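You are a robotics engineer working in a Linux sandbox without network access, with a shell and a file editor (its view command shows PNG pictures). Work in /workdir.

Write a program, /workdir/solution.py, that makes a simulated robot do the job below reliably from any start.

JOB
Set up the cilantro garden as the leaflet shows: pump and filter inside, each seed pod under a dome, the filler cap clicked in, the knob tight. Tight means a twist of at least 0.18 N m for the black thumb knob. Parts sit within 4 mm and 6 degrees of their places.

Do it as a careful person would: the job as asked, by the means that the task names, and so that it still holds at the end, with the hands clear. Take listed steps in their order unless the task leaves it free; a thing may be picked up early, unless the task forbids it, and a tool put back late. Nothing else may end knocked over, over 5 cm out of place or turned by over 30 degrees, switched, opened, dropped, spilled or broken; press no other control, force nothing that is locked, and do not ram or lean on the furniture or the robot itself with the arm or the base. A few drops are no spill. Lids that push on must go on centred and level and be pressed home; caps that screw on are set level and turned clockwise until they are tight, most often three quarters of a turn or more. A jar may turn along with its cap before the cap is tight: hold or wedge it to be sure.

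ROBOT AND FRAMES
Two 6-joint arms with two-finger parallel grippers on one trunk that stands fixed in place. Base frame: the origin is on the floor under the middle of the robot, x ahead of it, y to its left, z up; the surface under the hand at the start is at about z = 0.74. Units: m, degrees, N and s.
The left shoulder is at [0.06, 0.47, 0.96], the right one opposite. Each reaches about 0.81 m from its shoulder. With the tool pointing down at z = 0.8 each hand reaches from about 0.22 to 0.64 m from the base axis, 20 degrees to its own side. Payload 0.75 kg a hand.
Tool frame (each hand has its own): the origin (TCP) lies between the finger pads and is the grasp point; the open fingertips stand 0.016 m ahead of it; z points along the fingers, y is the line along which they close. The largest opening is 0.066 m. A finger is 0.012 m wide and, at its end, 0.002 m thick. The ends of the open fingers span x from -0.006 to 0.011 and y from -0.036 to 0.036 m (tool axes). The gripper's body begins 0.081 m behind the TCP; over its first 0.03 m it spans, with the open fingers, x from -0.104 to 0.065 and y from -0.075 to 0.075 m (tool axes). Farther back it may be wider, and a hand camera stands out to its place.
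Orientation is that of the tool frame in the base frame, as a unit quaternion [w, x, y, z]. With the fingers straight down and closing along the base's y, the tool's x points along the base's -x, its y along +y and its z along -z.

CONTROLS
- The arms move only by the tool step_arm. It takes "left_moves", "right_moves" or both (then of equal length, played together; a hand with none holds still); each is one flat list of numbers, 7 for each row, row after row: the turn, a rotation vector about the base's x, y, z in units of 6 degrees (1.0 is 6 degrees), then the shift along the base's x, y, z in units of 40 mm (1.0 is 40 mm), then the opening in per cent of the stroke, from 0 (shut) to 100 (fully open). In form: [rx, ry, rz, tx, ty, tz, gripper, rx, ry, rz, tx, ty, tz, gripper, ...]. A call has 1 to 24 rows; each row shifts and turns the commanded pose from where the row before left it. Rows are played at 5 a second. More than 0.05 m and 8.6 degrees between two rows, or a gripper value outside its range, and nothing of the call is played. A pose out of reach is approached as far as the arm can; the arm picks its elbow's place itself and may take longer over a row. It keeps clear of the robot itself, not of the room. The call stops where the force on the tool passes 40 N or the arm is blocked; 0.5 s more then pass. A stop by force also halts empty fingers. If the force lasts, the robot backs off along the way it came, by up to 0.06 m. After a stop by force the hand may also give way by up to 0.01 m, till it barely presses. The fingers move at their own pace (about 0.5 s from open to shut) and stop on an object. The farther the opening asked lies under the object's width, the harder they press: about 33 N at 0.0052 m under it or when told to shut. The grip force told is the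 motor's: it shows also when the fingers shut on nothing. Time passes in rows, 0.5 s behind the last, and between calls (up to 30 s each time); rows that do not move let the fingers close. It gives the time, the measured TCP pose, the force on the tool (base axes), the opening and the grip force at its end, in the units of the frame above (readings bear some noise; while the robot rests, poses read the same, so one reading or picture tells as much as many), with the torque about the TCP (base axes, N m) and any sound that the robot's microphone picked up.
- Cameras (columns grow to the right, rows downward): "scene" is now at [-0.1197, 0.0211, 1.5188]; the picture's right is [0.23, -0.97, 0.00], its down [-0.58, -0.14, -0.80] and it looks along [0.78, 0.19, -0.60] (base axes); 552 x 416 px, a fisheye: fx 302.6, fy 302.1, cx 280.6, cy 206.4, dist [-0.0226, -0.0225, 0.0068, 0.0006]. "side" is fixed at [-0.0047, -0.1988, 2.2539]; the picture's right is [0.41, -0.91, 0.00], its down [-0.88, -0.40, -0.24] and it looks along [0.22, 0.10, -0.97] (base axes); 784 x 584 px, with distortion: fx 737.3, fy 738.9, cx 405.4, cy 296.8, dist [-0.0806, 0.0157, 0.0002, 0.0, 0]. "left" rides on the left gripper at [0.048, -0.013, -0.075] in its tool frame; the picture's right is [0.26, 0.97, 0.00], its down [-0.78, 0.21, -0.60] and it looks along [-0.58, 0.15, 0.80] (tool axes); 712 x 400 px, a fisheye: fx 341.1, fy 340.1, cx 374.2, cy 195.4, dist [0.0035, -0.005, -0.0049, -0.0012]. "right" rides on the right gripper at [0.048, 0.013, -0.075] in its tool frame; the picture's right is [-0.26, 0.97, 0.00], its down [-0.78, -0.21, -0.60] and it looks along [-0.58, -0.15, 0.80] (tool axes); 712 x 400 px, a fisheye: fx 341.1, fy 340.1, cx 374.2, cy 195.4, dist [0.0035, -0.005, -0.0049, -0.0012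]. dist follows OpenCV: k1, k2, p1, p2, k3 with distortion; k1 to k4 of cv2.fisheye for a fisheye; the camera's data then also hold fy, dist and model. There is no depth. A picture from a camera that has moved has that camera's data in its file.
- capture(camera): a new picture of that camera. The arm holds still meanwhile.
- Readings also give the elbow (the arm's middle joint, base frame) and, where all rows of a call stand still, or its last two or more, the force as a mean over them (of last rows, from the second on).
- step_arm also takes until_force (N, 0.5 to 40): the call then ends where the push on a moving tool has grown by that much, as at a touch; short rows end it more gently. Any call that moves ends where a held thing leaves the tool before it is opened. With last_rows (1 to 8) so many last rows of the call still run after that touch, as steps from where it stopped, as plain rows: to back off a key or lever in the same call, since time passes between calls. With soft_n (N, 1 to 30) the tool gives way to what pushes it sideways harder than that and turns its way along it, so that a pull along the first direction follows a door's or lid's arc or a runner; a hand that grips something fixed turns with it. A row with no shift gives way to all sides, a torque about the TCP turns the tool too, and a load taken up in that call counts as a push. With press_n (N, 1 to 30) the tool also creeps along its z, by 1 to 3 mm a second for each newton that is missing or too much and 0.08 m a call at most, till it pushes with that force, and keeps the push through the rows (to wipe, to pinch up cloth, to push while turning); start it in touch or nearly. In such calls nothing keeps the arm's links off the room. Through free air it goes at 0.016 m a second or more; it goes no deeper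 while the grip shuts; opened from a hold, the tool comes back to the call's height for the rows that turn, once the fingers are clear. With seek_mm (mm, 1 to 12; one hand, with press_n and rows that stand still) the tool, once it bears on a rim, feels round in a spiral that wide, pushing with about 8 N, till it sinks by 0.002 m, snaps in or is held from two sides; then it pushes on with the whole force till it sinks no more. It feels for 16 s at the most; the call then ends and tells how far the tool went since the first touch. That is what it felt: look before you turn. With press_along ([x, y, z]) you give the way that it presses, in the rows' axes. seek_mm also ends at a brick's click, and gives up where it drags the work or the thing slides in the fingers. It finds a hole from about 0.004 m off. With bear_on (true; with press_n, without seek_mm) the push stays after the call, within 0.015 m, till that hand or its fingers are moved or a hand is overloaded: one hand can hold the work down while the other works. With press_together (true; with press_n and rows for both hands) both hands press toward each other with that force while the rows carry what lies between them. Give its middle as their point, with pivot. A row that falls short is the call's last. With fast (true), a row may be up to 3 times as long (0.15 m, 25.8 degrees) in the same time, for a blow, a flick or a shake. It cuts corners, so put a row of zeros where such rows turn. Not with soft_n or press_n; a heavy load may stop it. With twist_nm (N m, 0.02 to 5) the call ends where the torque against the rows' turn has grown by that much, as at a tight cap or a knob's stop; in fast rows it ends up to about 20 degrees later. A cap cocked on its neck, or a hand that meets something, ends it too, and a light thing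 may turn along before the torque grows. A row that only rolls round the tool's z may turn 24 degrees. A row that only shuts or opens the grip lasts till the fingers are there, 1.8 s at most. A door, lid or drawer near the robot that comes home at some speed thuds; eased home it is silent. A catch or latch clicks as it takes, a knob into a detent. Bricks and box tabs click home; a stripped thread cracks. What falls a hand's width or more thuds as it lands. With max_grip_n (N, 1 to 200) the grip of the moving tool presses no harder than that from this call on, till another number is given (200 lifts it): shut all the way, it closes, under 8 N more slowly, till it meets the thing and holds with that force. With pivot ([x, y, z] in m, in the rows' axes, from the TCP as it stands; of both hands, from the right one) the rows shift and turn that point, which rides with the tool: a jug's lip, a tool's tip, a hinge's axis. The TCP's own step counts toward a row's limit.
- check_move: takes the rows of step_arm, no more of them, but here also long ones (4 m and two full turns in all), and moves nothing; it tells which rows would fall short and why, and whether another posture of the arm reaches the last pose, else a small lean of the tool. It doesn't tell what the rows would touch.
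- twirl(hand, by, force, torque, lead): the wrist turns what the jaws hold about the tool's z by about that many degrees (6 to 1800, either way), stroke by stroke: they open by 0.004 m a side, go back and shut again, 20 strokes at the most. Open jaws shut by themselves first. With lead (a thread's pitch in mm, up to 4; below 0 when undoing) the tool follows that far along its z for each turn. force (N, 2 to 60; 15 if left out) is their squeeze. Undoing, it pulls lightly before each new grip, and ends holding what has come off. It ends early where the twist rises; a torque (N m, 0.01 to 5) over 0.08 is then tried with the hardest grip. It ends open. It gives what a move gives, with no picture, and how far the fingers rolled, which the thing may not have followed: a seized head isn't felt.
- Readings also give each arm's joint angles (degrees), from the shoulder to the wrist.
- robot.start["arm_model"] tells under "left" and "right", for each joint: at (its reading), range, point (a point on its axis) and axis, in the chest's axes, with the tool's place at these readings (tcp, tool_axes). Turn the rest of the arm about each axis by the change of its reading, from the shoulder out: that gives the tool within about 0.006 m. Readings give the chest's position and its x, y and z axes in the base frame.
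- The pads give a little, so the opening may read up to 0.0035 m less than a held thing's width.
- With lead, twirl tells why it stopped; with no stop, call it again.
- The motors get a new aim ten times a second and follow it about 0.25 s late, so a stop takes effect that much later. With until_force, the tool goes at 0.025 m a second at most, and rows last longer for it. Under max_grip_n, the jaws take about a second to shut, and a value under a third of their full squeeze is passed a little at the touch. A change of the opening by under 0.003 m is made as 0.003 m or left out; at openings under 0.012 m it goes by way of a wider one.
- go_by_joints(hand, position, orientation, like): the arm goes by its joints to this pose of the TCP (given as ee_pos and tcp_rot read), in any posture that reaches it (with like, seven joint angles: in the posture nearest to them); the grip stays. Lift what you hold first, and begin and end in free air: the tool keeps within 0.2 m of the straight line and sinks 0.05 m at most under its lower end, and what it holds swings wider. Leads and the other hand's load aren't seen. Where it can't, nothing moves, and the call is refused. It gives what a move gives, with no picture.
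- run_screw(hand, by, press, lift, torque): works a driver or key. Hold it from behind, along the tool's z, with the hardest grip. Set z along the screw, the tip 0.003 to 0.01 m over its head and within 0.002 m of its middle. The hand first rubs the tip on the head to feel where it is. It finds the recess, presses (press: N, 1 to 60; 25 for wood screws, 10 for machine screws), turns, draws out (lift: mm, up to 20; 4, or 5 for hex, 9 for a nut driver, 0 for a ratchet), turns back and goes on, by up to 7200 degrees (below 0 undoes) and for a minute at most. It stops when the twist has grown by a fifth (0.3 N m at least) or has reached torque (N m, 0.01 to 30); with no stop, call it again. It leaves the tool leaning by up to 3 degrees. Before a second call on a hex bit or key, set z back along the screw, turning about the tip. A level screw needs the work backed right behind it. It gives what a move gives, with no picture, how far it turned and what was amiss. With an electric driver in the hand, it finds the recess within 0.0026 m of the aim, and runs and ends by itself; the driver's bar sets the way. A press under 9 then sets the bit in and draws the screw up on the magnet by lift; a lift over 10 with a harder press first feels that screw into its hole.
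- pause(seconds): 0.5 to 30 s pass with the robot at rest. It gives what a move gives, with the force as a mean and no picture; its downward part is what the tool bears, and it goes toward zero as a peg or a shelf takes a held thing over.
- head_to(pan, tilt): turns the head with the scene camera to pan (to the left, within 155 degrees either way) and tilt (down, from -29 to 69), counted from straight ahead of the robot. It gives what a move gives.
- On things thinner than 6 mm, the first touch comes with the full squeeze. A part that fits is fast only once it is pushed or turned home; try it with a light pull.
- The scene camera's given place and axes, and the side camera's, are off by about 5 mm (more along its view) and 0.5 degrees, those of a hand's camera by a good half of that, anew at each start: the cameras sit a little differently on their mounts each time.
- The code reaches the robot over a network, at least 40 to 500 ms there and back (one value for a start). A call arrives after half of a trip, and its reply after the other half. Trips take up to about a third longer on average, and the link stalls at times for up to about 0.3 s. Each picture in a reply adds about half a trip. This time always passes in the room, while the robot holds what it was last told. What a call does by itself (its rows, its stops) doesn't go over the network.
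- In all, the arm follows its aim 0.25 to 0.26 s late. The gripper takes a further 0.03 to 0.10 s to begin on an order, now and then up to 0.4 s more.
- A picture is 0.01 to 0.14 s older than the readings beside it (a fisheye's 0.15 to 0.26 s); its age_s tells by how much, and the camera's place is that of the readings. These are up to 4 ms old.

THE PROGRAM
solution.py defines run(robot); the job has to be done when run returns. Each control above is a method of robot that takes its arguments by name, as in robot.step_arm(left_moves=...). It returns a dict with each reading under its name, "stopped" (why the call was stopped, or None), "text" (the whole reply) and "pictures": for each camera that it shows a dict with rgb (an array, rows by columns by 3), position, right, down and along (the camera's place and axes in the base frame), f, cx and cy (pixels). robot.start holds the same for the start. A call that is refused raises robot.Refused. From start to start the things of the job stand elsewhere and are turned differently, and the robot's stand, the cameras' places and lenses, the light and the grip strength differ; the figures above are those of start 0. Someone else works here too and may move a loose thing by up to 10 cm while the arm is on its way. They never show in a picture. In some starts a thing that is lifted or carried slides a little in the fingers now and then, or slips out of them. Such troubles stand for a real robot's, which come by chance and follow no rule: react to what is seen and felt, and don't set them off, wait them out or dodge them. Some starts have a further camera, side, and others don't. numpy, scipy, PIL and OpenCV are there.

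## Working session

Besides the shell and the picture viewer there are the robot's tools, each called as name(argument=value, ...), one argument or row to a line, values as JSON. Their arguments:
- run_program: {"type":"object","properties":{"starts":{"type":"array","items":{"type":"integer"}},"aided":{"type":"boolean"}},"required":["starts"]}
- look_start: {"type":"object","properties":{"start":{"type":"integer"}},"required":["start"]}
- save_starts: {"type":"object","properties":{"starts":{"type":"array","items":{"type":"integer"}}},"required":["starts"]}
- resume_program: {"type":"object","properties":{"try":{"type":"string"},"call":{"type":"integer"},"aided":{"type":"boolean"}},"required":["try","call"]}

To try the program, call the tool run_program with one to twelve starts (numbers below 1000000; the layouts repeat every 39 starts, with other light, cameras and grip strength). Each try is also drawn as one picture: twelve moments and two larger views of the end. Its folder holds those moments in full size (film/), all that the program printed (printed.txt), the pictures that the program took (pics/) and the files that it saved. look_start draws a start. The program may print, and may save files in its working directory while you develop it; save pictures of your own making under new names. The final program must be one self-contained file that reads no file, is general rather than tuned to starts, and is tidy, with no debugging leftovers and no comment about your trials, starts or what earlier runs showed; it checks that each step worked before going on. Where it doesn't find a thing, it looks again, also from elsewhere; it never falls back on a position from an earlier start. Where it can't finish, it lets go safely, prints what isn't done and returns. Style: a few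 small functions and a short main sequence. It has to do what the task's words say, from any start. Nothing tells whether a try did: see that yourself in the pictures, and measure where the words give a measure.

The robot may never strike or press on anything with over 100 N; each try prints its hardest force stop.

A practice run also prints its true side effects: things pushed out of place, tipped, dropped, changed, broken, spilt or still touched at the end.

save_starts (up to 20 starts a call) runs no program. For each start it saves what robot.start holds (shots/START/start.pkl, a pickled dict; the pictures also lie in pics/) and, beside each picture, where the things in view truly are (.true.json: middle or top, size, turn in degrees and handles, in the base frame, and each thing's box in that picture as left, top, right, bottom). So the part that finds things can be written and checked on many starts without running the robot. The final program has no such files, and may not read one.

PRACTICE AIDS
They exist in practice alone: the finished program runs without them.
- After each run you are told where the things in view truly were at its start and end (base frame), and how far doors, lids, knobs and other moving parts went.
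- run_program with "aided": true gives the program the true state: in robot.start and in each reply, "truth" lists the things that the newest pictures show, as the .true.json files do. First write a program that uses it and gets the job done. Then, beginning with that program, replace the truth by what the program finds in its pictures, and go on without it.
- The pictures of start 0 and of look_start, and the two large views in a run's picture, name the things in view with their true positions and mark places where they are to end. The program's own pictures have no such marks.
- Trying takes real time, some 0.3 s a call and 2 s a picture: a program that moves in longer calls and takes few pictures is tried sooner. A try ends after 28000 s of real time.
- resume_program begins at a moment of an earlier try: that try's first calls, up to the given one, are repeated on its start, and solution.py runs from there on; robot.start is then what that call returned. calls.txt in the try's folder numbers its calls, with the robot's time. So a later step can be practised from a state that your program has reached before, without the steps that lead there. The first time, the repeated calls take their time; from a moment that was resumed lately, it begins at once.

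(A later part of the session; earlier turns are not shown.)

View /workdir/shots/0/pics/000_left.png

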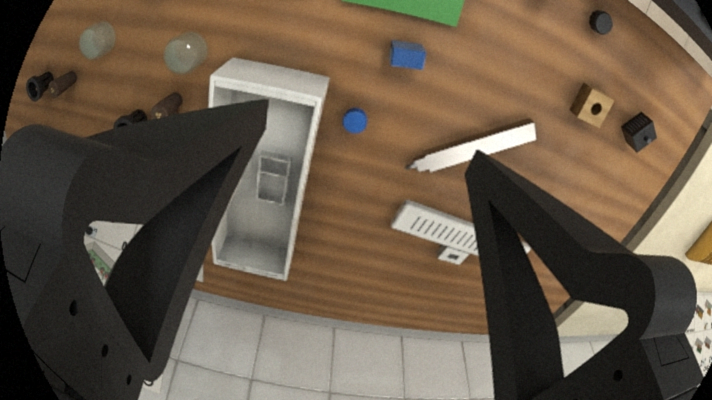

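```bash
cd /workdir; cat > dev/base.py <<'EOF'
import numpy as np
from scipy.spatial.transform import Rotation as Rot
np.set_printoptions(precision=4, suppress=True, linewidth=160)
def quat(q): return Rot.from_quat([q[1],q[2],q[3],q[0]]).as_matrix()
def toquat(R):
    q=Rot.from_matrix(R).as_quat(); return [float(q[3]),float(q[0]),float(q[1]),float(q[2])]
def rv(v): return Rot.from_rotvec(np.radians(v)).as_matrix()
def rvof(R): return np.degrees(Rot.from_matrix(R).as_rotvec())
DOWN=np.diag([-1.,1,-1])
def down(yaw=0,pitch=0): return rv([0,0,yaw])@rv([0,-pitch,0])@DOWN
CAM={'left':(np.array([.048,-.013,-.075]),np.array([[.26,.97,0],[-.78,.21,-.6],[-.58,.15,.8]])),
     'right':(np.array([.048,.013,-.075]),np.array([[-.26,.97,0],[-.78,-.21,-.6],[-.58,-.15,.8]]))}
class Arm:
    def __init__(s,robot,side):
        s.robot=robot;s.side=side;s.grip=100.;s.take(robot.start);s.cp=s.p.copy();s.cR=s.R.copy()
    def take(s,r):
        s.r=r;s.p=np.array(r[s.side+'_ee_pos']);s.R=quat(r[s.side+'_tcp_rot']);s.f=np.array(r[s.side+'_force']);s.gap=r[s.side+'_finger_gap']
    def rows(s,rows,**k):
        r=s.robot.step_arm(**{s.side+'_moves':[float(x) for x in np.ravel(rows)]},**k);s.take(r);return r
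    def go(s,p,R=None,step=.04,rel='meas',hold=0,**k):
        p=np.array(p,float)
        p0,R0=(s.p,s.R) if rel=='meas' else (s.cp,s.cR)
        if R is None:R=R0
        d=p-p0;w=rvof(R@R0.T)
        n=int(max(1,np.ceil(np.linalg.norm(d)/step),np.ceil(np.linalg.norm(w)/8)))
        rows=[[*(w/n/6),*(d/n/.04),s.grip]]*n+[[0]*6+[s.grip]]*hold
        for i in range(0,len(rows),24): r=s.rows(rows[i:i+24],**k)
        s.cp,s.cR=p,R
        print(s.side,'t',r['clock'],'to',p,'err mm',(s.p-p)*1e3,'rot',rvof(s.R@R.T).round(1),'F',s.f,r['stopped'],list(r['pictures']))
        return r
EOF
cat dev/base.py > solution.py; cat >> solution.py <<'EOF'
def run(robot):
    a=Arm(robot,'right')
    print(dir(robot))
    BL=np.array([0.689,-0.094,0.74]);U=np.array([0.65,-0.509,0.74])-BL;V=np.array([0.843,-0.107,0.994])-BL
    u=U/np.linalg.norm(U); n=np.cross(U,V); n/=np.linalg.norm(n); 
    if n[0]>0:n=-n
    R=down(-5+14,25)
    first=True
    for v in (0.72,0.45,0.17):
        for uu in (0.125,0.375,0.625,0.875):
            c=BL+uu*U+v*V+np.array([0,0,.02])
            cam=c+n*0.15
            p=cam-R@CAM['right'][0]
            p[2]=max(p[2],0.825)
            r=a.go(p,R)
            if first: print(r['text']); print({k:v for k,v in r.items() if k not in('text','pictures')})
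            r=robot.capture(camera='right')
            if first: print(r['text'],list(r))
            first=False
EOF
```

```text
(no output)
```

run_program(
  starts=[0],
  aided=true,
)

```text
start 0: the program ran to its end; ended at 19 s after 24 calls; force stops 0; side effects: none; picture: runs/003_start0/film.png
truly, at the start (base frame, m): garden tank middle [0.57, 0.008, 0.78], turned 179.0 degrees; water pump middle [0.346, 0.507, 0.762], turned 147.0 degrees; blue filter middle [0.366, 0.145, 0.759], turned -172.0 degrees; green deck middle [0.276, 0.041, 0.755], turned -87.0 degrees; net basket middle [0.563, -0.118, 0.762], turned -110.0 degrees; cilantro seed pod middle [0.37, -0.42, 0.764], turned 2.0 degrees; clear dome middle [0.415, -0.107, 0.759], turned 64.0 degrees; net basket middle [0.603, -0.268, 0.762], turned -125.0 degrees; cilantro seed pod middle [0.584, -0.423, 0.764], turned -41.0 degrees; clear dome middle [0.408, -0.254, 0.759], turned -40.0 degrees; net basket middle [0.479, -0.395, 0.762], turned -3.0 degrees; cilantro seed pod middle [0.473, -0.329, 0.764], turned -31.0 degrees; clear dome middle [0.26, -0.254, 0.759], turned 86.0 degrees; net basket middle [0.524, -0.191, 0.762], turned -57.0 degrees; cilantro seed pod middle [0.486, -0.127, 0.764], turned -118.0 degrees; clear dome middle [0.324, -0.158, 0.759], turned -176.0 degrees
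truly, at the end (base frame, m): garden tank middle [0.57, 0.008, 0.78], turned 179.0 degrees; water pump middle [0.346, 0.507, 0.762], turned 147.0 degrees; blue filter middle [0.366, 0.145, 0.759], turned -172.0 degrees; green deck middle [0.276, 0.041, 0.755], turned -87.0 degrees; net basket middle [0.563, -0.118, 0.762], turned -110.0 degrees; cilantro seed pod middle [0.37, -0.42, 0.764], turned 2.0 degrees; clear dome middle [0.415, -0.107, 0.759], turned 64.0 degrees; net basket middle [0.603, -0.268, 0.762], turned -125.0 degrees; cilantro seed pod middle [0.584, -0.423, 0.764], turned -41.0 degrees; clear dome middle [0.408, -0.254, 0.759], turned -40.0 degrees; net basket middle [0.479, -0.395, 0.762], turned -3.0 degrees; cilantro seed pod middle [0.473, -0.329, 0.764], turned -31.0 degrees; clear dome middle [0.26, -0.254, 0.759], turned 86.0 degrees; net basket middle [0.524, -0.191, 0.762], turned -57.0 degrees; cilantro seed pod middle [0.486, -0.127, 0.764], turned -118.0 degrees; clear dome middle [0.324, -0.158, 0.759], turned -176.0 degrees
.026, 0.048], 'yaw': -41.0, 'tilt': 0, 'foot_top_z': [0.74, 0.788]}, {'name': 'clear dome', 'centre': [0.408, -0.254, 0.759], 'size': [0.049, 0.049, 0.038], 'yaw': -40.0, 'tilt': 0, 'foot_top_z': [0.74, 0.778]}, {'name': 'net basket', 'centre': [0.479, -0.395, 0.762], 'size': [0.041, 0.041, 0.044], 'yaw': -3.0, 'tilt': 0, 'foot_top_z': [0.74, 0.784]}, {'name': 'cilantro seed pod', 'centre': [0.473, -0.329, 0.764], 'size': [0.026, 0.026, 0.048], 'yaw': -31.0, 'tilt': 0, 'foot_top_z': [0.74, 0.788]}, {'name': 'clear dome', 'centre': [0.26, -0.254, 0.759], 'size': [0.049, 0.049, 0.038], 'yaw': 86.0, 'tilt': 0, 'foot_top_z': [0.74, 0.778]}, {'name': 'net basket', 'centre': [0.524, -0.191, 0.762], 'size': [0.041, 0.041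, 0.044], 'yaw': -57.0, 'tilt': 0, 'foot_top_z': [0.74, 0.784]}, {'name': 'cilantro seed pod', 'centre': [0.486, -0.127, 0.764], 'size': [0.026, 0.026, 0.048], 'yaw': -118.0, 'tilt': 0, 'foot_top_z': [0.74, 0.788]}, {'name': 'clear dome', 'centre': [0.324, -0.158, 0.759], 'size': [0.049, 0.049, 0.038], 'yaw': -176.0, 'tilt': 0, 'foot_top_z': [0.74, 0.778]}]}
taken ['stopped', 'text', 'taken', 'truth', 'pictures']
right t 3.2 to [ 0.734  -0.2481  0.9732] err mm [-164.5791   89.2715   42.5404] rot [-0.9 10.7 -3.2] F [-0.8 -0.9  0.1] None []
right t 5.0 to [ 0.7242 -0.3518  0.9732] err mm [-44.2291  47.5215  10.2404] rot [-0.   3.3 -1.1] F [-3.3 -0.5 -0.5] None []
right t 6.6 to [ 0.7145 -0.4556  0.9732] err mm [-1.6791 -1.2285 -1.0596] rot [ 0.7  0.1 -0.1] F [-6.8  0.1 -0.5] None []
right t 8.3 to [ 0.7021 -0.1408  0.9046] err mm [   4.9509 -160.6885   33.6204] rot [ 0.1 -0.2  0.9] F [-1.4 -0.5  0.4] None []
right t 9.6 to [ 0.6924 -0.2446  0.9046] err mm [-1.2991  0.0615 -5.7796] rot [-0.3  0.4  0.2] F [-3.2 -1.  -1. ] None []
right t 10.8 to [ 0.6826 -0.3483  0.9046] err mm [ 1.5509 -3.2885 -5.6796] rot [-0.1  0.8 -1. ] F [ 6.4  0.9 -1.2] None []
right t 12.1 to [ 0.6729 -0.4521  0.9046] err mm [-0.3991  0.8615  1.8204] rot [ 0.5 -0.5  0.1] F [ 6.7 -1.3 -0.2] None []
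right t 14.6 to [ 0.659  -0.1372  0.8335] err mm [-2.9291 -0.0285 10.7404] rot [-0.4 -1.1  0.6] F [-4.1 -1.9 -0.1] None []
right t 15.9 to [ 0.6493 -0.2409  0.8335] err mm [  0.2209  -1.1785 -12.3596] rot [-0.5  1.  -0.8] F [ 6.4  1.4 -1.1] None []
right t 17.1 to [ 0.6395 -0.3447  0.8335] err mm [0.3709 1.6715 4.2404] rot [0.4 0.  0.3] F [ 4.3  0.4 -2.4] None []
right t 18.4 to [ 0.6298 -0.4484  0.8335] err mm [-0.2791 -0.4785  0.3404] rot [ 0.6 -0.1 -0.1] F [ 4.9 -0.4 -1.5] None []
```

```bash
cd /workdir; ls runs/003_start0 runs/003_start0/pics; head -c 2200 runs/003_start0/printed.txt; echo; grep -n "^right t" runs/003_start0/printed.txt | head -3; cat runs/003_start0/calls.txt | cut -c1-200 | head -8; python3 -c "
from PIL import Image
import glob
fs=sorted(glob.glob('runs/003_start0/pics/*right.png'))[-12:]
m=Image.new('RGB',(712*3,400*4))
for k,f in enumerate(fs): m.paste(Image.open(f).rotate(180),((k%3)*712,(k//3)*400))
m.save('tmp/m.png')
"
```

```text
runs/003_start0:
calls.txt
film
film.png
pics
printed.txt
solution.py

runs/003_start0/pics:
000_left.json
000_left.png
000_right.json
000_right.png
000_scene.json
000_scene.png
000_side.json
000_side.png
002_right.json
002_right.png
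004_right.json
004_right.png
007_right.json
007_right.png
009_right.json
009_right.png
011_right.json
011_right.png
013_right.json
013_right.png
016_right.json
016_right.png
018_right.json
018_right.png
020_right.json
020_right.png
023_right.json
023_right.png
025_right.json
025_right.png
027_right.json
027_right.png
['Refused', '__class__', '__delattr__', '__dict__', '__dir__', '__doc__', '__eq__', '__firstlineno__', '__format__', '__ge__', '__getattr__', '__getattribute__', '__getstate__', '__gt__', '__hash__', '__init__', '__init_subclass__', '__le__', '__lt__', '__module__', '__ne__', '__new__', '__reduce__', '__reduce_ex__', '__repr__', '__setattr__', '__sizeof__', '__static_attributes__', '__str__', '__subclasshook__', '__weakref__', '_answer', '_n', 'start']
right t 2.3 to [ 0.7437 -0.1443  0.9732] err mm [-183.1291   -9.1785   46.7404] rot [-0.7 11.4 -3.5] F [-2.7 -1.7  0.4] None []
clock: 2.3
left_ee_pos: [0.3376, 0.1052, 1.0437]
left_tcp_rot: [-0.006, 0.003, 1.0, 0.007]
left_force: [1.9, -1.0, -0.1]
left_torque: [0.05, 0.03, 0.03]
left_finger_gap: 0.066
left_grip_force: 0.1
left_joint angles: [52.7, 21.0, 0.0, 64.3, 0.1, 95.8, 52.4]
left_elbow: [0.1591, 0.34, 1.2189]
right_ee_pos: [0.5606, -0.1535, 1.0199]
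right_tcp_rot: [0.118, -0.046, 0.992, 0.012]
right_force: [-2.7, -1.7, 0.4]
right_torque: [0.02, 0.0, -0.04]
right_finger_gap: 0.066
right_grip_force: 0.1
right_joint angles: [34.3, 51.8, 0.0, 15.7, -6.0, 100.3, 27.2]
right_elbow: [0.2849, -0.317, 1.0991]
right hand out of reach, approached as far as the arm can: row 8 (row 8: the arm is stretched; short by 0.039 m and 2.0 degrees)
right joints allow a turn about the tool's z of: [140.0, -200.0]
chest position: [0.0001, -0.0002, 0.9599]
chest axes: [[1.0, 0.0, 0.0], [0.0, 1.0, 0.0], [0.0, 0.0, 1.0]]
head pan, tilt: [13.6, 36.9]
{'stopped': None, 'clock': 2.3, 'left_ee_pos': [0.3376, 0.1052, 1.0437], 'left_tcp_rot': [-0.006, 0.003, 1.0, 0.007], 'left_force': [1.9, -1.0, -0.1], 'left_torque': [0.05, 0.03, 0.03], 'left_finger_gap': 0.066, 'left_grip_force': 0.1, 'left_joint angles': [52.7, 21.0, 0.0, 64.3, 0.1, 95.8, 52.4], 'left_elbow': [0.1591, 0.34, 1.2189], 'right_ee_pos': [0.5606, -0.1535, 1.0199], 'right_tcp_rot': [0.118, -0.046, 0.992, 0.012], 'right_force': [-2.7, -1.7, 0.4], 'right_torque': [0.02, 0.0, -0.04], 'right_finger_gap': 0.066, 'right_grip_force': 0.1, 'right_joint angles': [34.3, 51.8, 0.0, 15.7, -6.0, 100.3, 27.2], 'right_elbow': [0.2849, -0.317, 1.0991], 'right hand out of reach, approached as f
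2:right t 2.3 to [ 0.7437 -0.1443  0.9732] err mm [-183.1291   -9.1785   46.7404] rot [-0.7 11.4 -3.5] F [-2.7 -1.7  0.4] None []
27:right t 3.2 to [ 0.734  -0.2481  0.9732] err mm [-164.5791   89.2715   42.5404] rot [-0.9 10.7 -3.2] F [-0.8 -0.9  0.1] None []
28:right t 5.0 to [ 0.7242 -0.3518  0.9732] err mm [-44.2291  47.5215  10.2404] rot [-0.   3.3 -1.1] F [-3.3 -0.5 -0.5] None []
1 2.3 s step_arm
2 2.4 s capture
3 3.2 s step_arm
4 3.2 s capture
5 5.0 s step_arm
6 5.1 s capture
7 6.6 s step_arm
8 6.7 s capture
```

View /workdir/tmp/m.png

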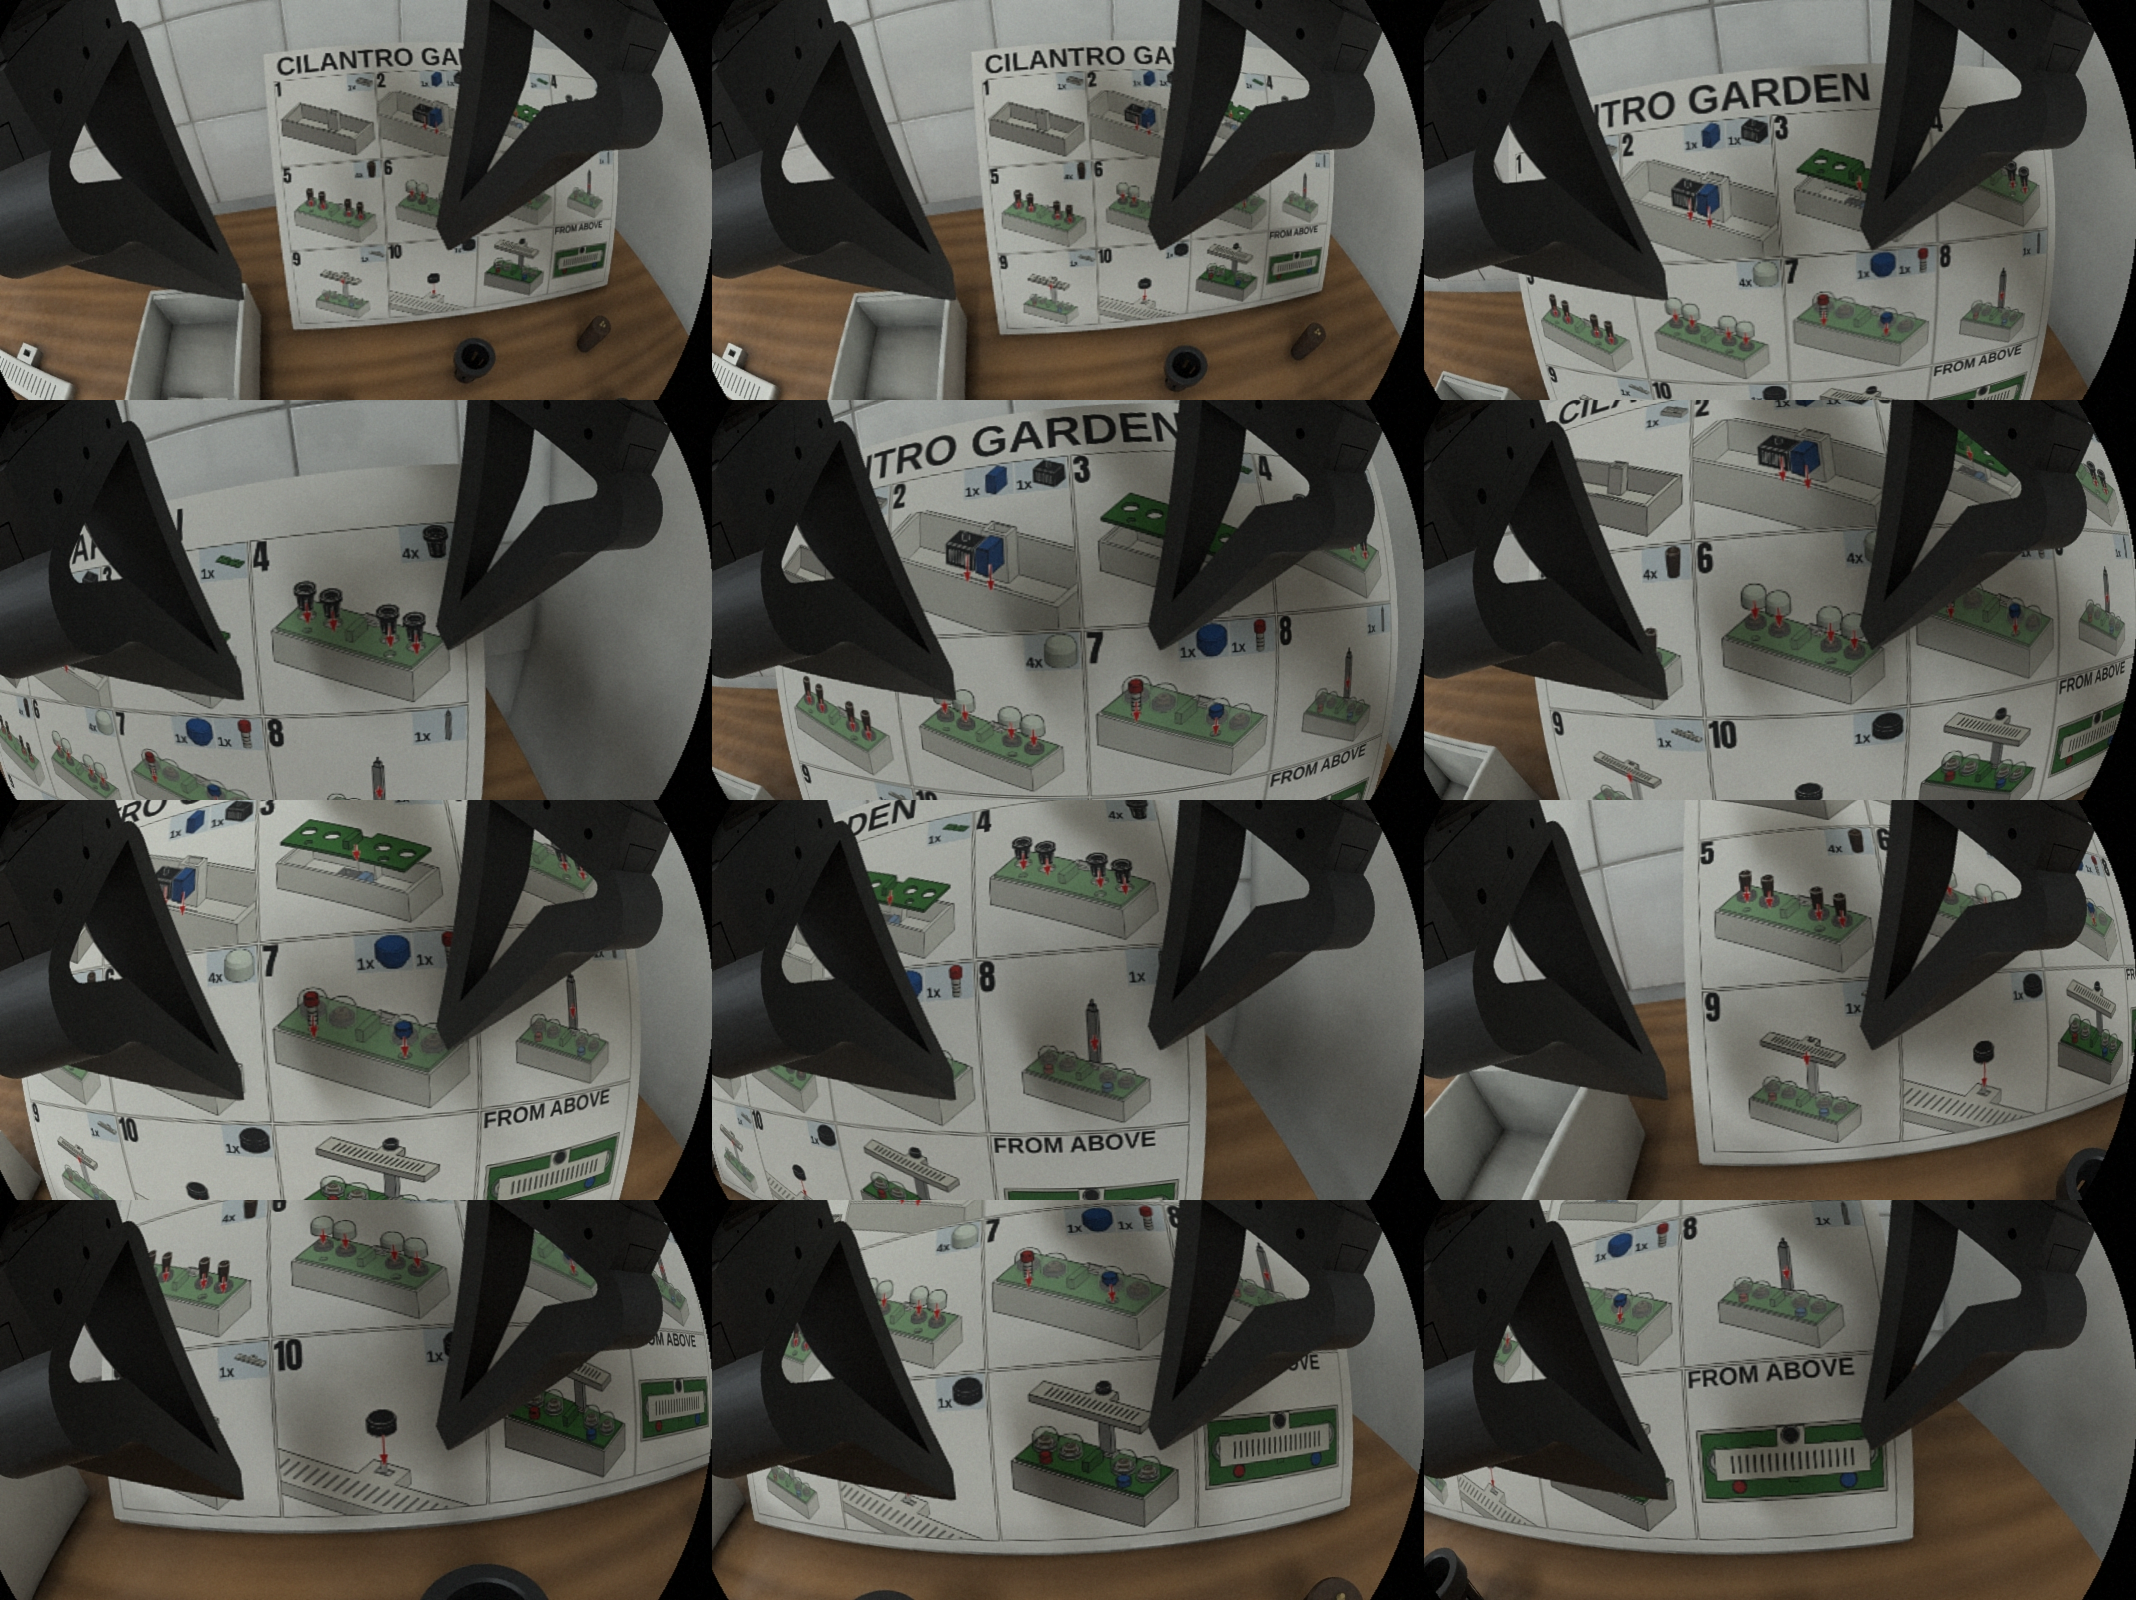

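```bash
cd /workdir; python3 -c "
from PIL import Image
import glob
fs=sorted(glob.glob('runs/003_start0/pics/*right.png'))[-12:]
I=[Image.open(f).rotate(180) for f in fs]
cr=[(4,(170,50,400,240)),(7,(270,170,470,330)),(7,(160,0,460,130)),(7,(330,120,490,200)),(10,(280,150,490,340)),(11,(260,200,490,320)),(7,(300,190,470,330)),(9,(280,180,480,320))]
cr=[(4,(170,50,400,240)),(6,(260,125,490,315)),(6,(250,0,480,130)),(7,(270,170,500,360)),(10,(280,150,510,340)),(11,(260,150,490,340))]
m=Image.new('RGB',(690*3,570*2))
for k,(i,b) in enumerate(cr):
    c=I[i].crop(b); c=c.resize((c.width*3,c.height*3),Image.LANCZOS).point(lambda v:min(255,int(255*(v/190)**0.8)))
    m.paste(c,((k%3)*690,(k//3)*570))
m.save('tmp/m.png')
"
```

```text
(no output)
```

View /workdir/tmp/m.png

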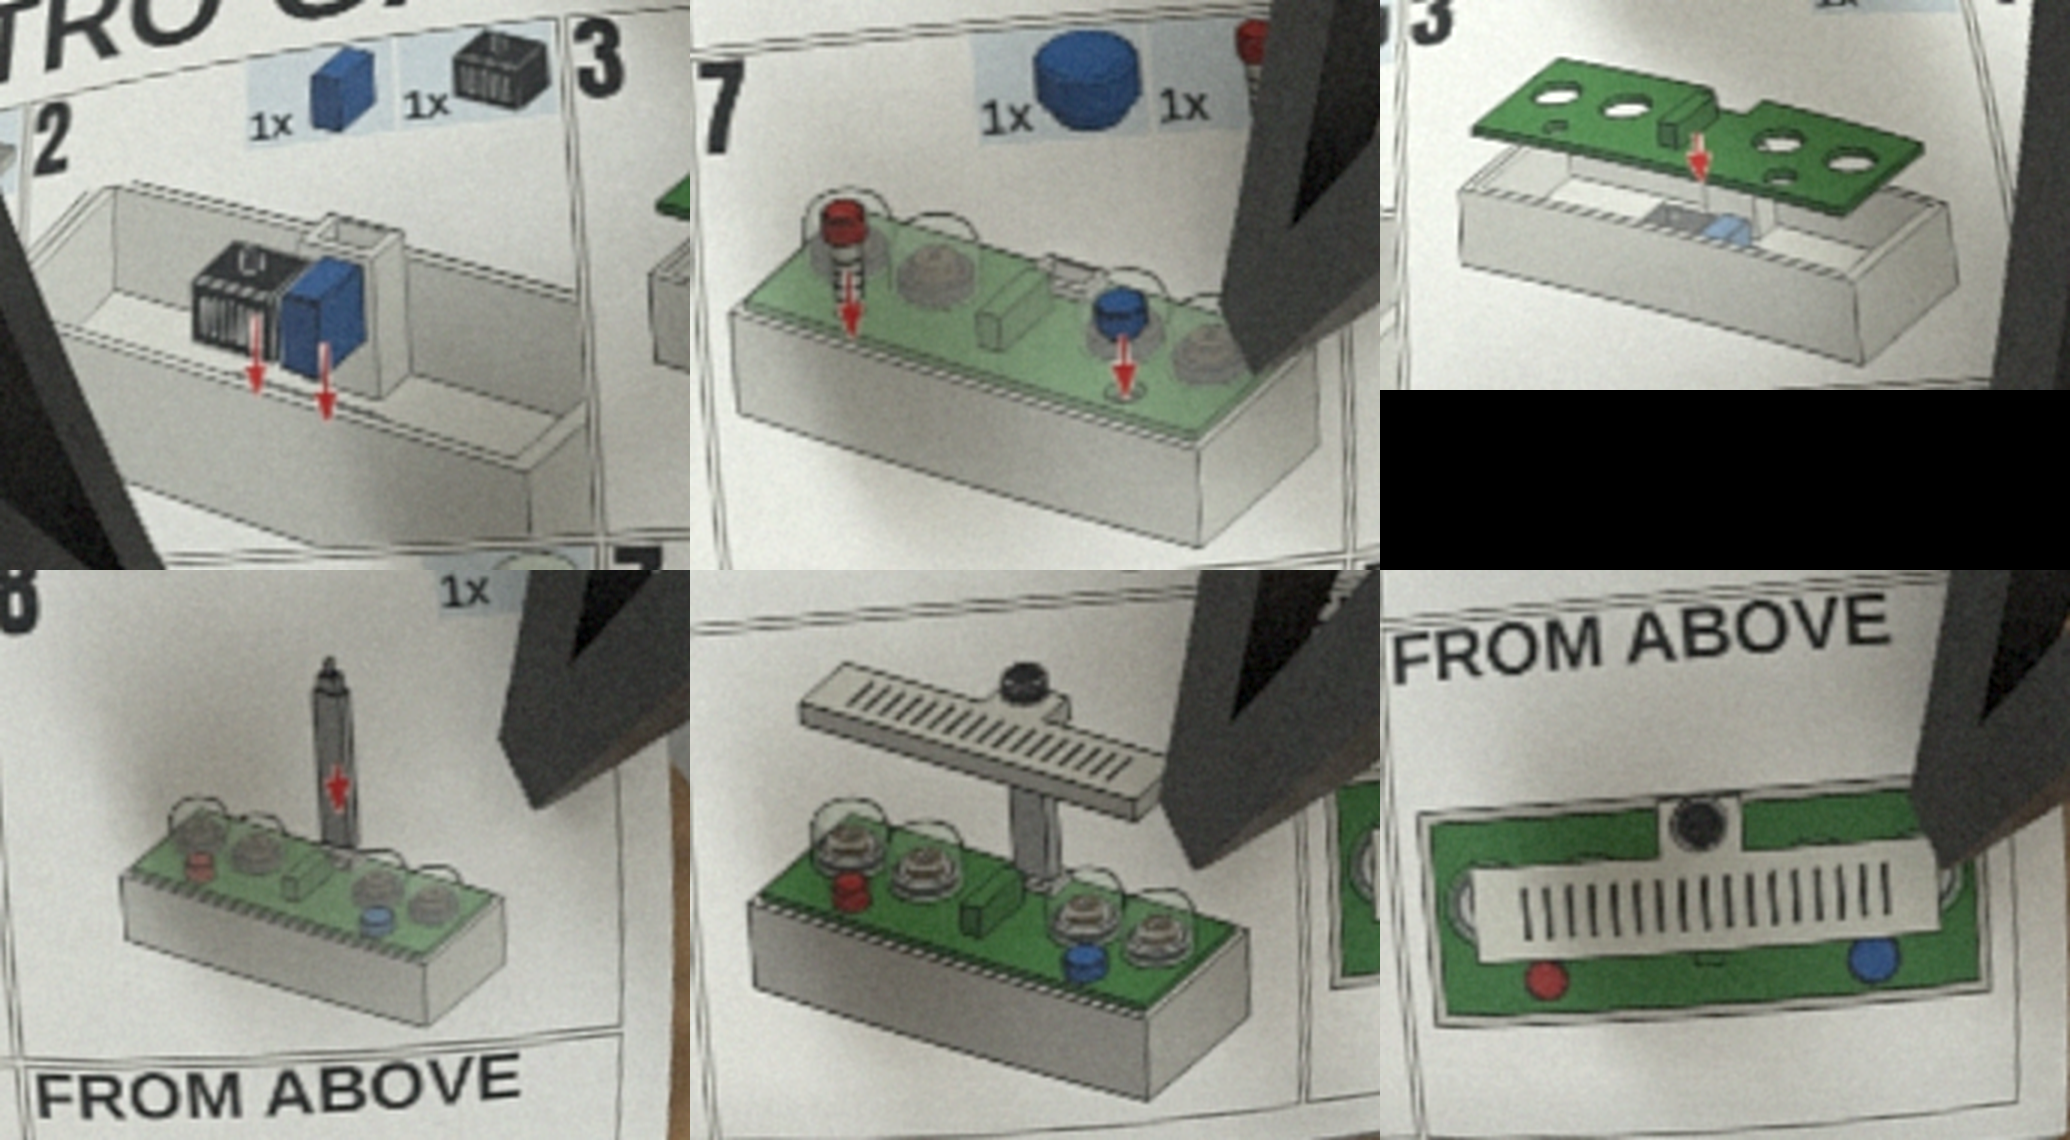

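```bash
cd /workdir; cat dev/base.py > solution.py; cat >> solution.py <<'EOF'
import sys
def run(robot):
    import io,contextlib
    f=open('log.txt','w')
    with contextlib.redirect_stdout(f): main(robot)
    f.close()
def main(robot):
    a=Arm(robot,'left')
    R=down(-40,15)
    a.go([.45,.2,.88],R,rel='cmd')
    p0=a.p.copy()
    for i in range(3):
        a.rows([[0]*6+[100]]);print('zero',(a.p-p0)*1e3,a.f)
    for ax in range(3):
        for sg in (1,-1):
            out=[]
            for i in range(7):
                d=np.zeros(3);d[ax]=sg*.001
                a.rows([[0,0,0,*(d/.04),100]]);out.append(np.r_[(a.p-p0)*1e3,a.f,rvof(a.R@R.T)].round(1))
            print(ax,sg);print(np.array(out))
    for ax in range(3):
        for sg in (1,-1):
            out=[]
            for i in range(4):
                d=np.zeros(3);d[ax]=sg*.5
                a.rows([[*(d/6),0,0,0,100]]);out.append(np.r_[(a.p-p0)*1e3,a.f,rvof(a.R@R.T)].round(1))
            print('rot',ax,sg);print(np.array(out))
    for p in ([.5,.1,.85],[.35,.3,.8],[.35,.3,.9],[.45,.3,.9],[.45,.2,.9]):
        a.go(p,R,rel='cmd'); a.go(p,R,rel='cmd',hold=4)
EOF
```

```text
(no output)
```

run_program(
  starts=[0],
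)

```text
start 0: the program ran to its end; ended at 69 s after 80 calls; force stops 0; side effects: none; picture: runs/004_start0/film.png
truly, at the start (base frame, m): garden tank middle [0.57, 0.008, 0.78], turned 179.0 degrees; water pump middle [0.346, 0.507, 0.762], turned 147.0 degrees; blue filter middle [0.366, 0.145, 0.759], turned -172.0 degrees; green deck middle [0.276, 0.041, 0.755], turned -87.0 degrees; net basket middle [0.563, -0.118, 0.762], turned -110.0 degrees; cilantro seed pod middle [0.37, -0.42, 0.764], turned 2.0 degrees; clear dome middle [0.415, -0.107, 0.759], turned 64.0 degrees; net basket middle [0.603, -0.268, 0.762], turned -125.0 degrees; cilantro seed pod middle [0.584, -0.423, 0.764], turned -41.0 degrees; clear dome middle [0.408, -0.254, 0.759], turned -40.0 degrees; net basket middle [0.479, -0.395, 0.762], turned -3.0 degrees; cilantro seed pod middle [0.473, -0.329, 0.764], turned -31.0 degrees; clear dome middle [0.26, -0.254, 0.759], turned 86.0 degrees; net basket middle [0.524, -0.191, 0.762], turned -57.0 degrees; cilantro seed pod middle [0.486, -0.127, 0.764], turned -118.0 degrees; clear dome middle [0.324, -0.158, 0.759], turned -176.0 degrees
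truly, at the end (base frame, m): garden tank middle [0.57, 0.008, 0.78], turned 179.0 degrees; water pump middle [0.346, 0.507, 0.762], turned 147.0 degrees; blue filter middle [0.366, 0.145, 0.759], turned -172.0 degrees; green deck middle [0.276, 0.041, 0.755], turned -87.0 degrees; net basket middle [0.563, -0.118, 0.762], turned -110.0 degrees; cilantro seed pod middle [0.37, -0.42, 0.764], turned 2.0 degrees; clear dome middle [0.415, -0.107, 0.759], turned 64.0 degrees; net basket middle [0.603, -0.268, 0.762], turned -125.0 degrees; cilantro seed pod middle [0.584, -0.423, 0.764], turned -41.0 degrees; clear dome middle [0.408, -0.254, 0.759], turned -40.0 degrees; net basket middle [0.479, -0.395, 0.762], turned -3.0 degrees; cilantro seed pod middle [0.473, -0.329, 0.764], turned -31.0 degrees; clear dome middle [0.26, -0.254, 0.759], turned 86.0 degrees; net basket middle [0.524, -0.191, 0.762], turned -57.0 degrees; cilantro seed pod middle [0.486, -0.127, 0.764], turned -118.0 degrees; clear dome middle [0.324, -0.158, 0.759], turned -176.0 degrees
```

```bash
cd /workdir; ls; ls runs/*; cat runs/004*/log.txt || cat log.txt
```

```text
dev
pics
runs
shots
solution.py
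start0
tmp
runs/002_start1:
pics

runs/003_start0:
calls.txt
film
film.png
pics
printed.txt
solution.py

runs/004_start0:
calls.txt
film
film.png
log.txt
pics
printed.txt
solution.py
left t 1.8 to [0.45 0.2  0.88] err mm [-1.3  0.4  7.5] rot [-0.9  0.9  0.2] F [1.  0.4 1.8] None []
zero [-1.1  0.6 -2.9] [-1.3  0.9  0.7]
zero [-1.2  0.6 -2.9] [-1.   0.3  0.8]
zero [-1.2  0.6 -3. ] [-0.6  0.2  0.6]
0 1
[[-1.4  0.8 -3.8 -1.5  0.8  0.3 -0.8  0.9 -0. ]
 [-1.5  0.8 -4.9 -3.3  1.5  0.8 -0.6  1.1 -0.2]
 [-1.7  0.7 -5.5 -3.4  1.7  0.  -0.4  1.2 -0.2]
 [-0.6  0.6 -6.2 -2.5  1.9 -0.4 -0.4  1.2 -0.2]
 [ 0.4  1.3 -5.7 -3.4  1.4  0.5 -0.4  1.2 -0.2]
 [ 1.2  0.6 -5.6 -3.2  1.4  0.2 -0.5  1.2 -0.2]
 [ 2.2  1.3 -6.4 -2.7  2.1 -1.1 -0.5  1.2 -0.2]]
0 -1
[[ 2.3  1.3 -6.3 -1.3 -0.2  0.5 -0.5  1.2 -0.2]
 [ 2.4  1.3 -6.3  0.  -0.1  0.3 -0.5  1.2 -0.2]
 [ 2.5  1.3 -6.3  0.5 -1.   0.3 -0.5  1.2 -0.2]
 [ 2.6  1.2 -6.3  2.1 -0.8  0.3 -0.6  1.1 -0.2]
 [ 1.8  1.6 -7.2  2.2 -0.7  0.6 -0.5  1.2 -0.2]
 [ 1.   2.2 -8.2  2.4 -0.6 -0.3 -0.4  1.2 -0.2]
 [-0.2  3.  -9.9  2.7 -1.4 -0.5 -0.3  1.5 -0.2]]
1 1
[[ -1.    3.3 -10.4   2.7  -1.7   0.3  -0.3   1.5  -0.2]
 [ -1.3   3.5 -10.8   2.5  -2.1  -0.4  -0.3   1.7  -0.2]
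 [ -1.7   3.6 -11.2   2.9  -3.   -0.8  -0.3   1.7  -0.2]
 [ -2.    4.2 -11.8   2.2  -1.9  -1.   -0.2   1.8  -0.2]
 [ -2.7   4.7 -12.7   2.7  -1.7   0.   -0.2   1.8  -0.4]
 [ -3.4   5.2 -12.9   4.2  -2.4  -0.8  -0.2   1.8  -0.4]
 [ -3.    5.9 -12.8   2.7  -2.9  -0.4  -0.2   1.7  -0.4]]
1 -1
[[ -2.8   6.2 -12.3   2.   -1.4  -1.8  -0.2   1.8  -0.2]
 [ -2.8   6.3 -12.3   2.2  -1.6  -0.9  -0.2   1.8  -0.2]
 [ -2.8   6.2 -12.3   1.3  -0.4  -1.6  -0.2   1.8  -0.2]
 [ -2.9   6.3 -12.2   0.1   0.3  -1.3  -0.1   1.8  -0.2]
 [ -3.    6.4 -12.1  -1.1   0.3  -0.5  -0.1   1.8  -0.2]
 [ -3.    6.4 -11.9   0.    1.8  -0.7  -0.1   1.8  -0.4]
 [ -3.7   5.3 -11.7  -1.    2.   -1.7  -0.1   1.8  -0.4]]
2 1
[[ -3.6   5.2 -11.5  -0.9   0.5  -1.7  -0.1   1.8  -0.4]
 [ -3.7   5.3 -10.8   0.1   0.8  -1.9  -0.    1.9  -0.4]
 [ -3.7   5.3 -10.7   0.5   1.   -1.4  -0.    1.9  -0.4]
 [ -4.1   5.5 -10.3  -0.4   0.7  -2.8   0.    2.   -0.3]
 [ -3.1   4.8  -8.7  -0.7   1.6  -0.9  -0.    1.9  -0.3]
 [ -3.2   4.9  -8.3  -0.4   0.6  -1.1   0.    2.   -0.3]
 [ -3.4   4.8  -8.3   0.    0.6  -1.9   0.    2.   -0.3]]
2 -1
[[-3.3  4.7 -8.1  0.7 -0.3 -0.7  0.   2.  -0.3]
 [-3.1  4.5 -7.9  0.4  0.8 -2.1 -0.   1.9 -0.3]
 [-2.1  3.7 -7.4 -0.3 -0.3 -0.7 -0.2  1.7 -0.4]
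 [-1.8  3.5 -7.2  0.7  0.3 -0.4 -0.2  1.6 -0.3]
 [-1.4  3.5 -7.   0.3  0.2 -0.2 -0.3  1.4 -0.3]
 [-1.   3.2 -6.9  1.4  0.2  0.1 -0.4  1.3 -0.3]
 [-0.3  2.7 -6.7  0.9 -0.1  0.2 -0.5  1.2 -0.4]]
rot 0 1
[[-0.8  3.8 -7.  -1.1  1.1 -0.6  0.   1.2 -0.3]
 [-2.   4.6 -7.5 -2.   2.4  0.2  0.5  1.4 -0.4]
 [-2.1  4.6 -7.5 -2.2  1.7 -0.5  0.6  1.3 -0.4]
 [-1.9  4.5 -5.9 -3.   3.  -0.2  1.1  1.4 -0.4]]
rot 0 -1
[[-1.9  4.4 -5.9 -1.9  2.6  0.4  1.1  1.4 -0.4]
 [-1.1  2.1 -5.3 -0.9  0.3  0.5  0.3  1.2 -0.1]
 [-0.8  0.1 -5.6  0.6 -0.8  0.8 -0.3  1.  -0.1]
 [-0.9  0.1 -5.8  1.1 -1.5  0.1 -0.3  1.   0.1]]
rot 1 1
[[-3.2 -0.2 -6.2 -1.7  0.5  0.5 -0.6  1.8 -0.1]
 [-3.6  0.7 -6.2 -2.3  1.2  0.  -0.8  2.2 -0.2]
 [-4.8  0.5 -6.3 -3.4  1.2 -0.5 -0.8  2.6 -0.2]
 [-4.8  1.1 -5.6 -3.4  2.  -0.7 -0.9  3.1 -0.3]]
rot 1 -1
[[-2.9  1.3 -5.4  0.1 -0.5  0.4 -0.8  2.5 -0.3]
 [-2.8  1.3 -5.4 -0.8  1.2 -1.1 -0.8  2.5 -0.3]
 [-0.3  1.2 -5.   1.4 -0.7  0.4 -0.8  1.7 -0.6]
 [ 0.2  2.8 -7.3  2.2 -0.6 -0.2 -0.6  1.3 -0.1]]
rot 2 1
[[ 0.3  3.  -7.4  0.7  0.1  0.6 -0.5  1.2  0.3]
 [ 0.2  3.  -7.5  1.1  0.2  0.8 -0.5  1.1  0.8]
 [ 0.   3.  -7.6  1.5 -0.7  0.1 -0.3  1.1  1.3]
 [ 0.3  2.7 -8.9  2.7 -1.5 -0.7 -0.6  1.   1.5]]
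rot 2 -1
[[-1.8  3.3 -8.9  0.1  0.3 -0.2 -0.4  1.7  1.6]
 [-1.4  2.8 -8.7  2.1 -1.1  0.  -0.5  1.4  1. ]
 [-1.9  3.  -8.8  1.1 -0.4 -0.8 -0.5  1.5  0.9]
 [-2.8  1.5 -9.   0.3 -0.4 -0.5 -0.7  1.6 -0. ]]
left t 55.8 to [0.5  0.1  0.85] err mm [-6.   5.4 -1. ] rot [-0.6  1.4 -0.5] F [-3.   3.  -0.2] None []
left t 57.4 to [0.5  0.1  0.85] err mm [-4.3  4.4 -1.4] rot [-0.6  1.4 -0.4] F [-3.5  2.7  0.4] None []
left t 59.3 to [0.35 0.3  0.8 ] err mm [-3.2  0.2  3.2] rot [-0.7  1.4 -0.4] F [ 2.4 -1.2 -2.4] None []
left t 60.9 to [0.35 0.3  0.8 ] err mm [-4.   0.5  3.1] rot [-0.7  1.4 -0.3] F [ 2.3 -1.2 -1.3] None []
left t 62.0 to [0.35 0.3  0.9 ] err mm [-6.2  2.6 -2.4] rot [-0.6  1.7 -0.7] F [-0.4 -0.3 -1.9] None []
left t 63.6 to [0.35 0.3  0.9 ] err mm [-6.   2.5 -1. ] rot [-0.5  1.8 -0.7] F [ 0.1  0.4 -2.1] None []
left t 64.8 to [0.45 0.3  0.9 ] err mm [-7.2  1.   3. ] rot [-0.9  1.3 -0.3] F [-2.5  0.6 -0.7] None []
left t 66.3 to [0.45 0.3  0.9 ] err mm [-6.   0.5  3. ] rot [-0.9  1.3 -0.3] F [-2.5  0.5 -0.8] None []
left t 67.5 to [0.45 0.2  0.9 ] err mm [-4.3  3.6  2.4] rot [-0.6  1.2 -0.6] F [-2.8  1.9 -0.2] None []
left t 69.1 to [0.45 0.2  0.9 ] err mm [-3.7  3.8  2.4] rot [-0.5  1.1 -0.6] F [-3.6  2.  -0.5] None []
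```

```bash
cd /workdir; cat > dev/base.py <<'EOF'
import numpy as np, pickle, io, contextlib, traceback
from scipy.spatial.transform import Rotation as Rot
np.set_printoptions(precision=4, suppress=True, linewidth=160)
def quat(q): return Rot.from_quat([q[1],q[2],q[3],q[0]]).as_matrix()
def rv(v): return Rot.from_rotvec(np.radians(v)).as_matrix()
def rvof(R): return np.degrees(Rot.from_matrix(R).as_rotvec())
def Rz(a): return rv([0,0,a])
def Ry(a): return rv([0,a,0])
def Rx(a): return rv([a,0,0])
def down(yaw=0,pitch=0,roll=0): return Rz(yaw)@Ry(180-pitch)@Rz(roll)
SH={'left':np.array([.06,.47,.96]),'right':np.array([.06,-.47,.96])}
UP=np.array([.0595,0,.3]);FORE=.3;HAND=.2
def fk(side,q):
    A=Rz(q[0]);B=A@Ry(q[1]+q[2]);R=B@Rz(q[3])@Ry(q[4])@Rz(q[5])
    return SH[side]+A@Ry(q[1])@UP+B[:,2]*FORE+R[:,2]*HAND,R
def ik(side,p,R):
    w=p-R[:,2]*HAND-SH[side];th=np.degrees(np.arctan2(w[1],w[0]));r=np.hypot(w[0],w[1]);d=np.linalg.norm(w);u=np.linalg.norm(UP)
    c=(d*d-u*u-FORE**2)/(2*u*FORE)
    if abs(c)>1: return None
    b=np.arccos(c);a=np.arctan2(r,w[2])-np.arctan2(FORE*np.sin(b),u+FORE*np.cos(b));o=np.arctan2(UP[0],UP[2])
    s,e=np.degrees(a-o),np.degrees(b+o)
    M=(Rz(th)@Ry(s+e)).T@R
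    return np.array([th,s,e,*np.degrees([np.arctan2(M[1,2],M[0,2]),np.arccos(np.clip(M[2,2],-1,1)),np.arctan2(M[2,1],-M[2,0])])])
CAM={'left':(np.array([.048,-.013,-.075]),np.array([[.26,.97,0],[-.78,.21,-.6],[-.58,.15,.8]])),
     'right':(np.array([.048,.013,-.075]),np.array([[-.26,.97,0],[-.78,-.21,-.6],[-.58,-.15,.8]]))}
LOG=[]
def radial(side,p): d=np.array(p)-SH[side]; return np.degrees(np.arctan2(d[1],d[0]))
class Arm:
    def __init__(s,robot,side):
        s.robot=robot;s.side=side;s.grip=100.;s.take(robot.start);s.cp=s.p.copy();s.cR=s.R.copy()
    def take(s,r):
        s.r=r;s.p=np.array(r[s.side+'_ee_pos']);s.R=quat(r[s.side+'_tcp_rot']);s.f=np.array(r[s.side+'_force']);s.gap=r[s.side+'_finger_gap'];s.q=ik(s.side,s.p,s.R)
    def poses(s,poses,**k):
        rows=[]
        for p,R in poses:
            rows.append([*(rvof(R@s.cR.T)/6),*((p-s.cp)/.04),s.grip]);s.cp,s.cR=p,R
        for i in range(0,len(rows),24):
            r=s.robot.step_arm(**{s.side+'_moves':[float(x) for x in np.ravel(rows[i:i+24])]},**k);s.take(r)
        LOG.append(dict(side=s.side,cp=s.cp,cR=s.cR,r={k:v for k,v in r.items() if k not in('pictures',)}))
        return r
    def go(s,p,R=None,step=.04,hold=0,**k):
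        p=np.array(p,float);p0,R0=s.cp,s.cR
        if R is None:R=R0
        d=p-p0;w=rvof(R@R0.T)
        n=int(max(1,np.ceil(np.linalg.norm(d)/step),np.ceil(np.linalg.norm(w)/8)))
        r=s.poses([(p0+d*t,rv(w*t)@R0) for t in np.arange(1,n+1)/n]+[(p,R)]*hold,**k)
        print(s.side,'t',r['clock'],'to',p,'err mm',((s.p-p)*1e3).round(1),'rot',rvof(s.R@R.T).round(1),'F',s.f,s.gap,r['stopped'])
        return r
    def snap(s,tag=''):
        s.robot.pause(seconds=.5)
        r=s.robot.capture(camera=s.side); LOG.append(dict(side=s.side,pic=r['pictures'][s.side],p=s.p,R=s.R,gap=s.gap,tag=tag,truth=r.get('truth')))
        return r['pictures'][s.side]
def run(robot):
    f=open('log.txt','w')
    with contextlib.redirect_stdout(f):
        try: main(robot)
        except Exception: print(traceback.format_exc())
    f.close(); pickle.dump(LOG,open('log.pkl','wb'))
EOF
cat dev/base.py > solution.py; cat >> solution.py <<'EOF'
def main(robot):
    a=Arm(robot,'left')
    for p,R in (([.45,.1,.88],down(-40,15)),([.3,.3,.82],down(-30,0))):
        a.go(p,R,hold=3)
        q0=ik('left',a.cp,a.cR)
        for j in range(6):
            for v in list(range(1,6))+list(range(4,-6,-1))+list(range(-4,1)):
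                q=q0.copy();q[j]+=v*.35
                a.poses([fk('left',q)])
EOF
```

```text
(no output)
```

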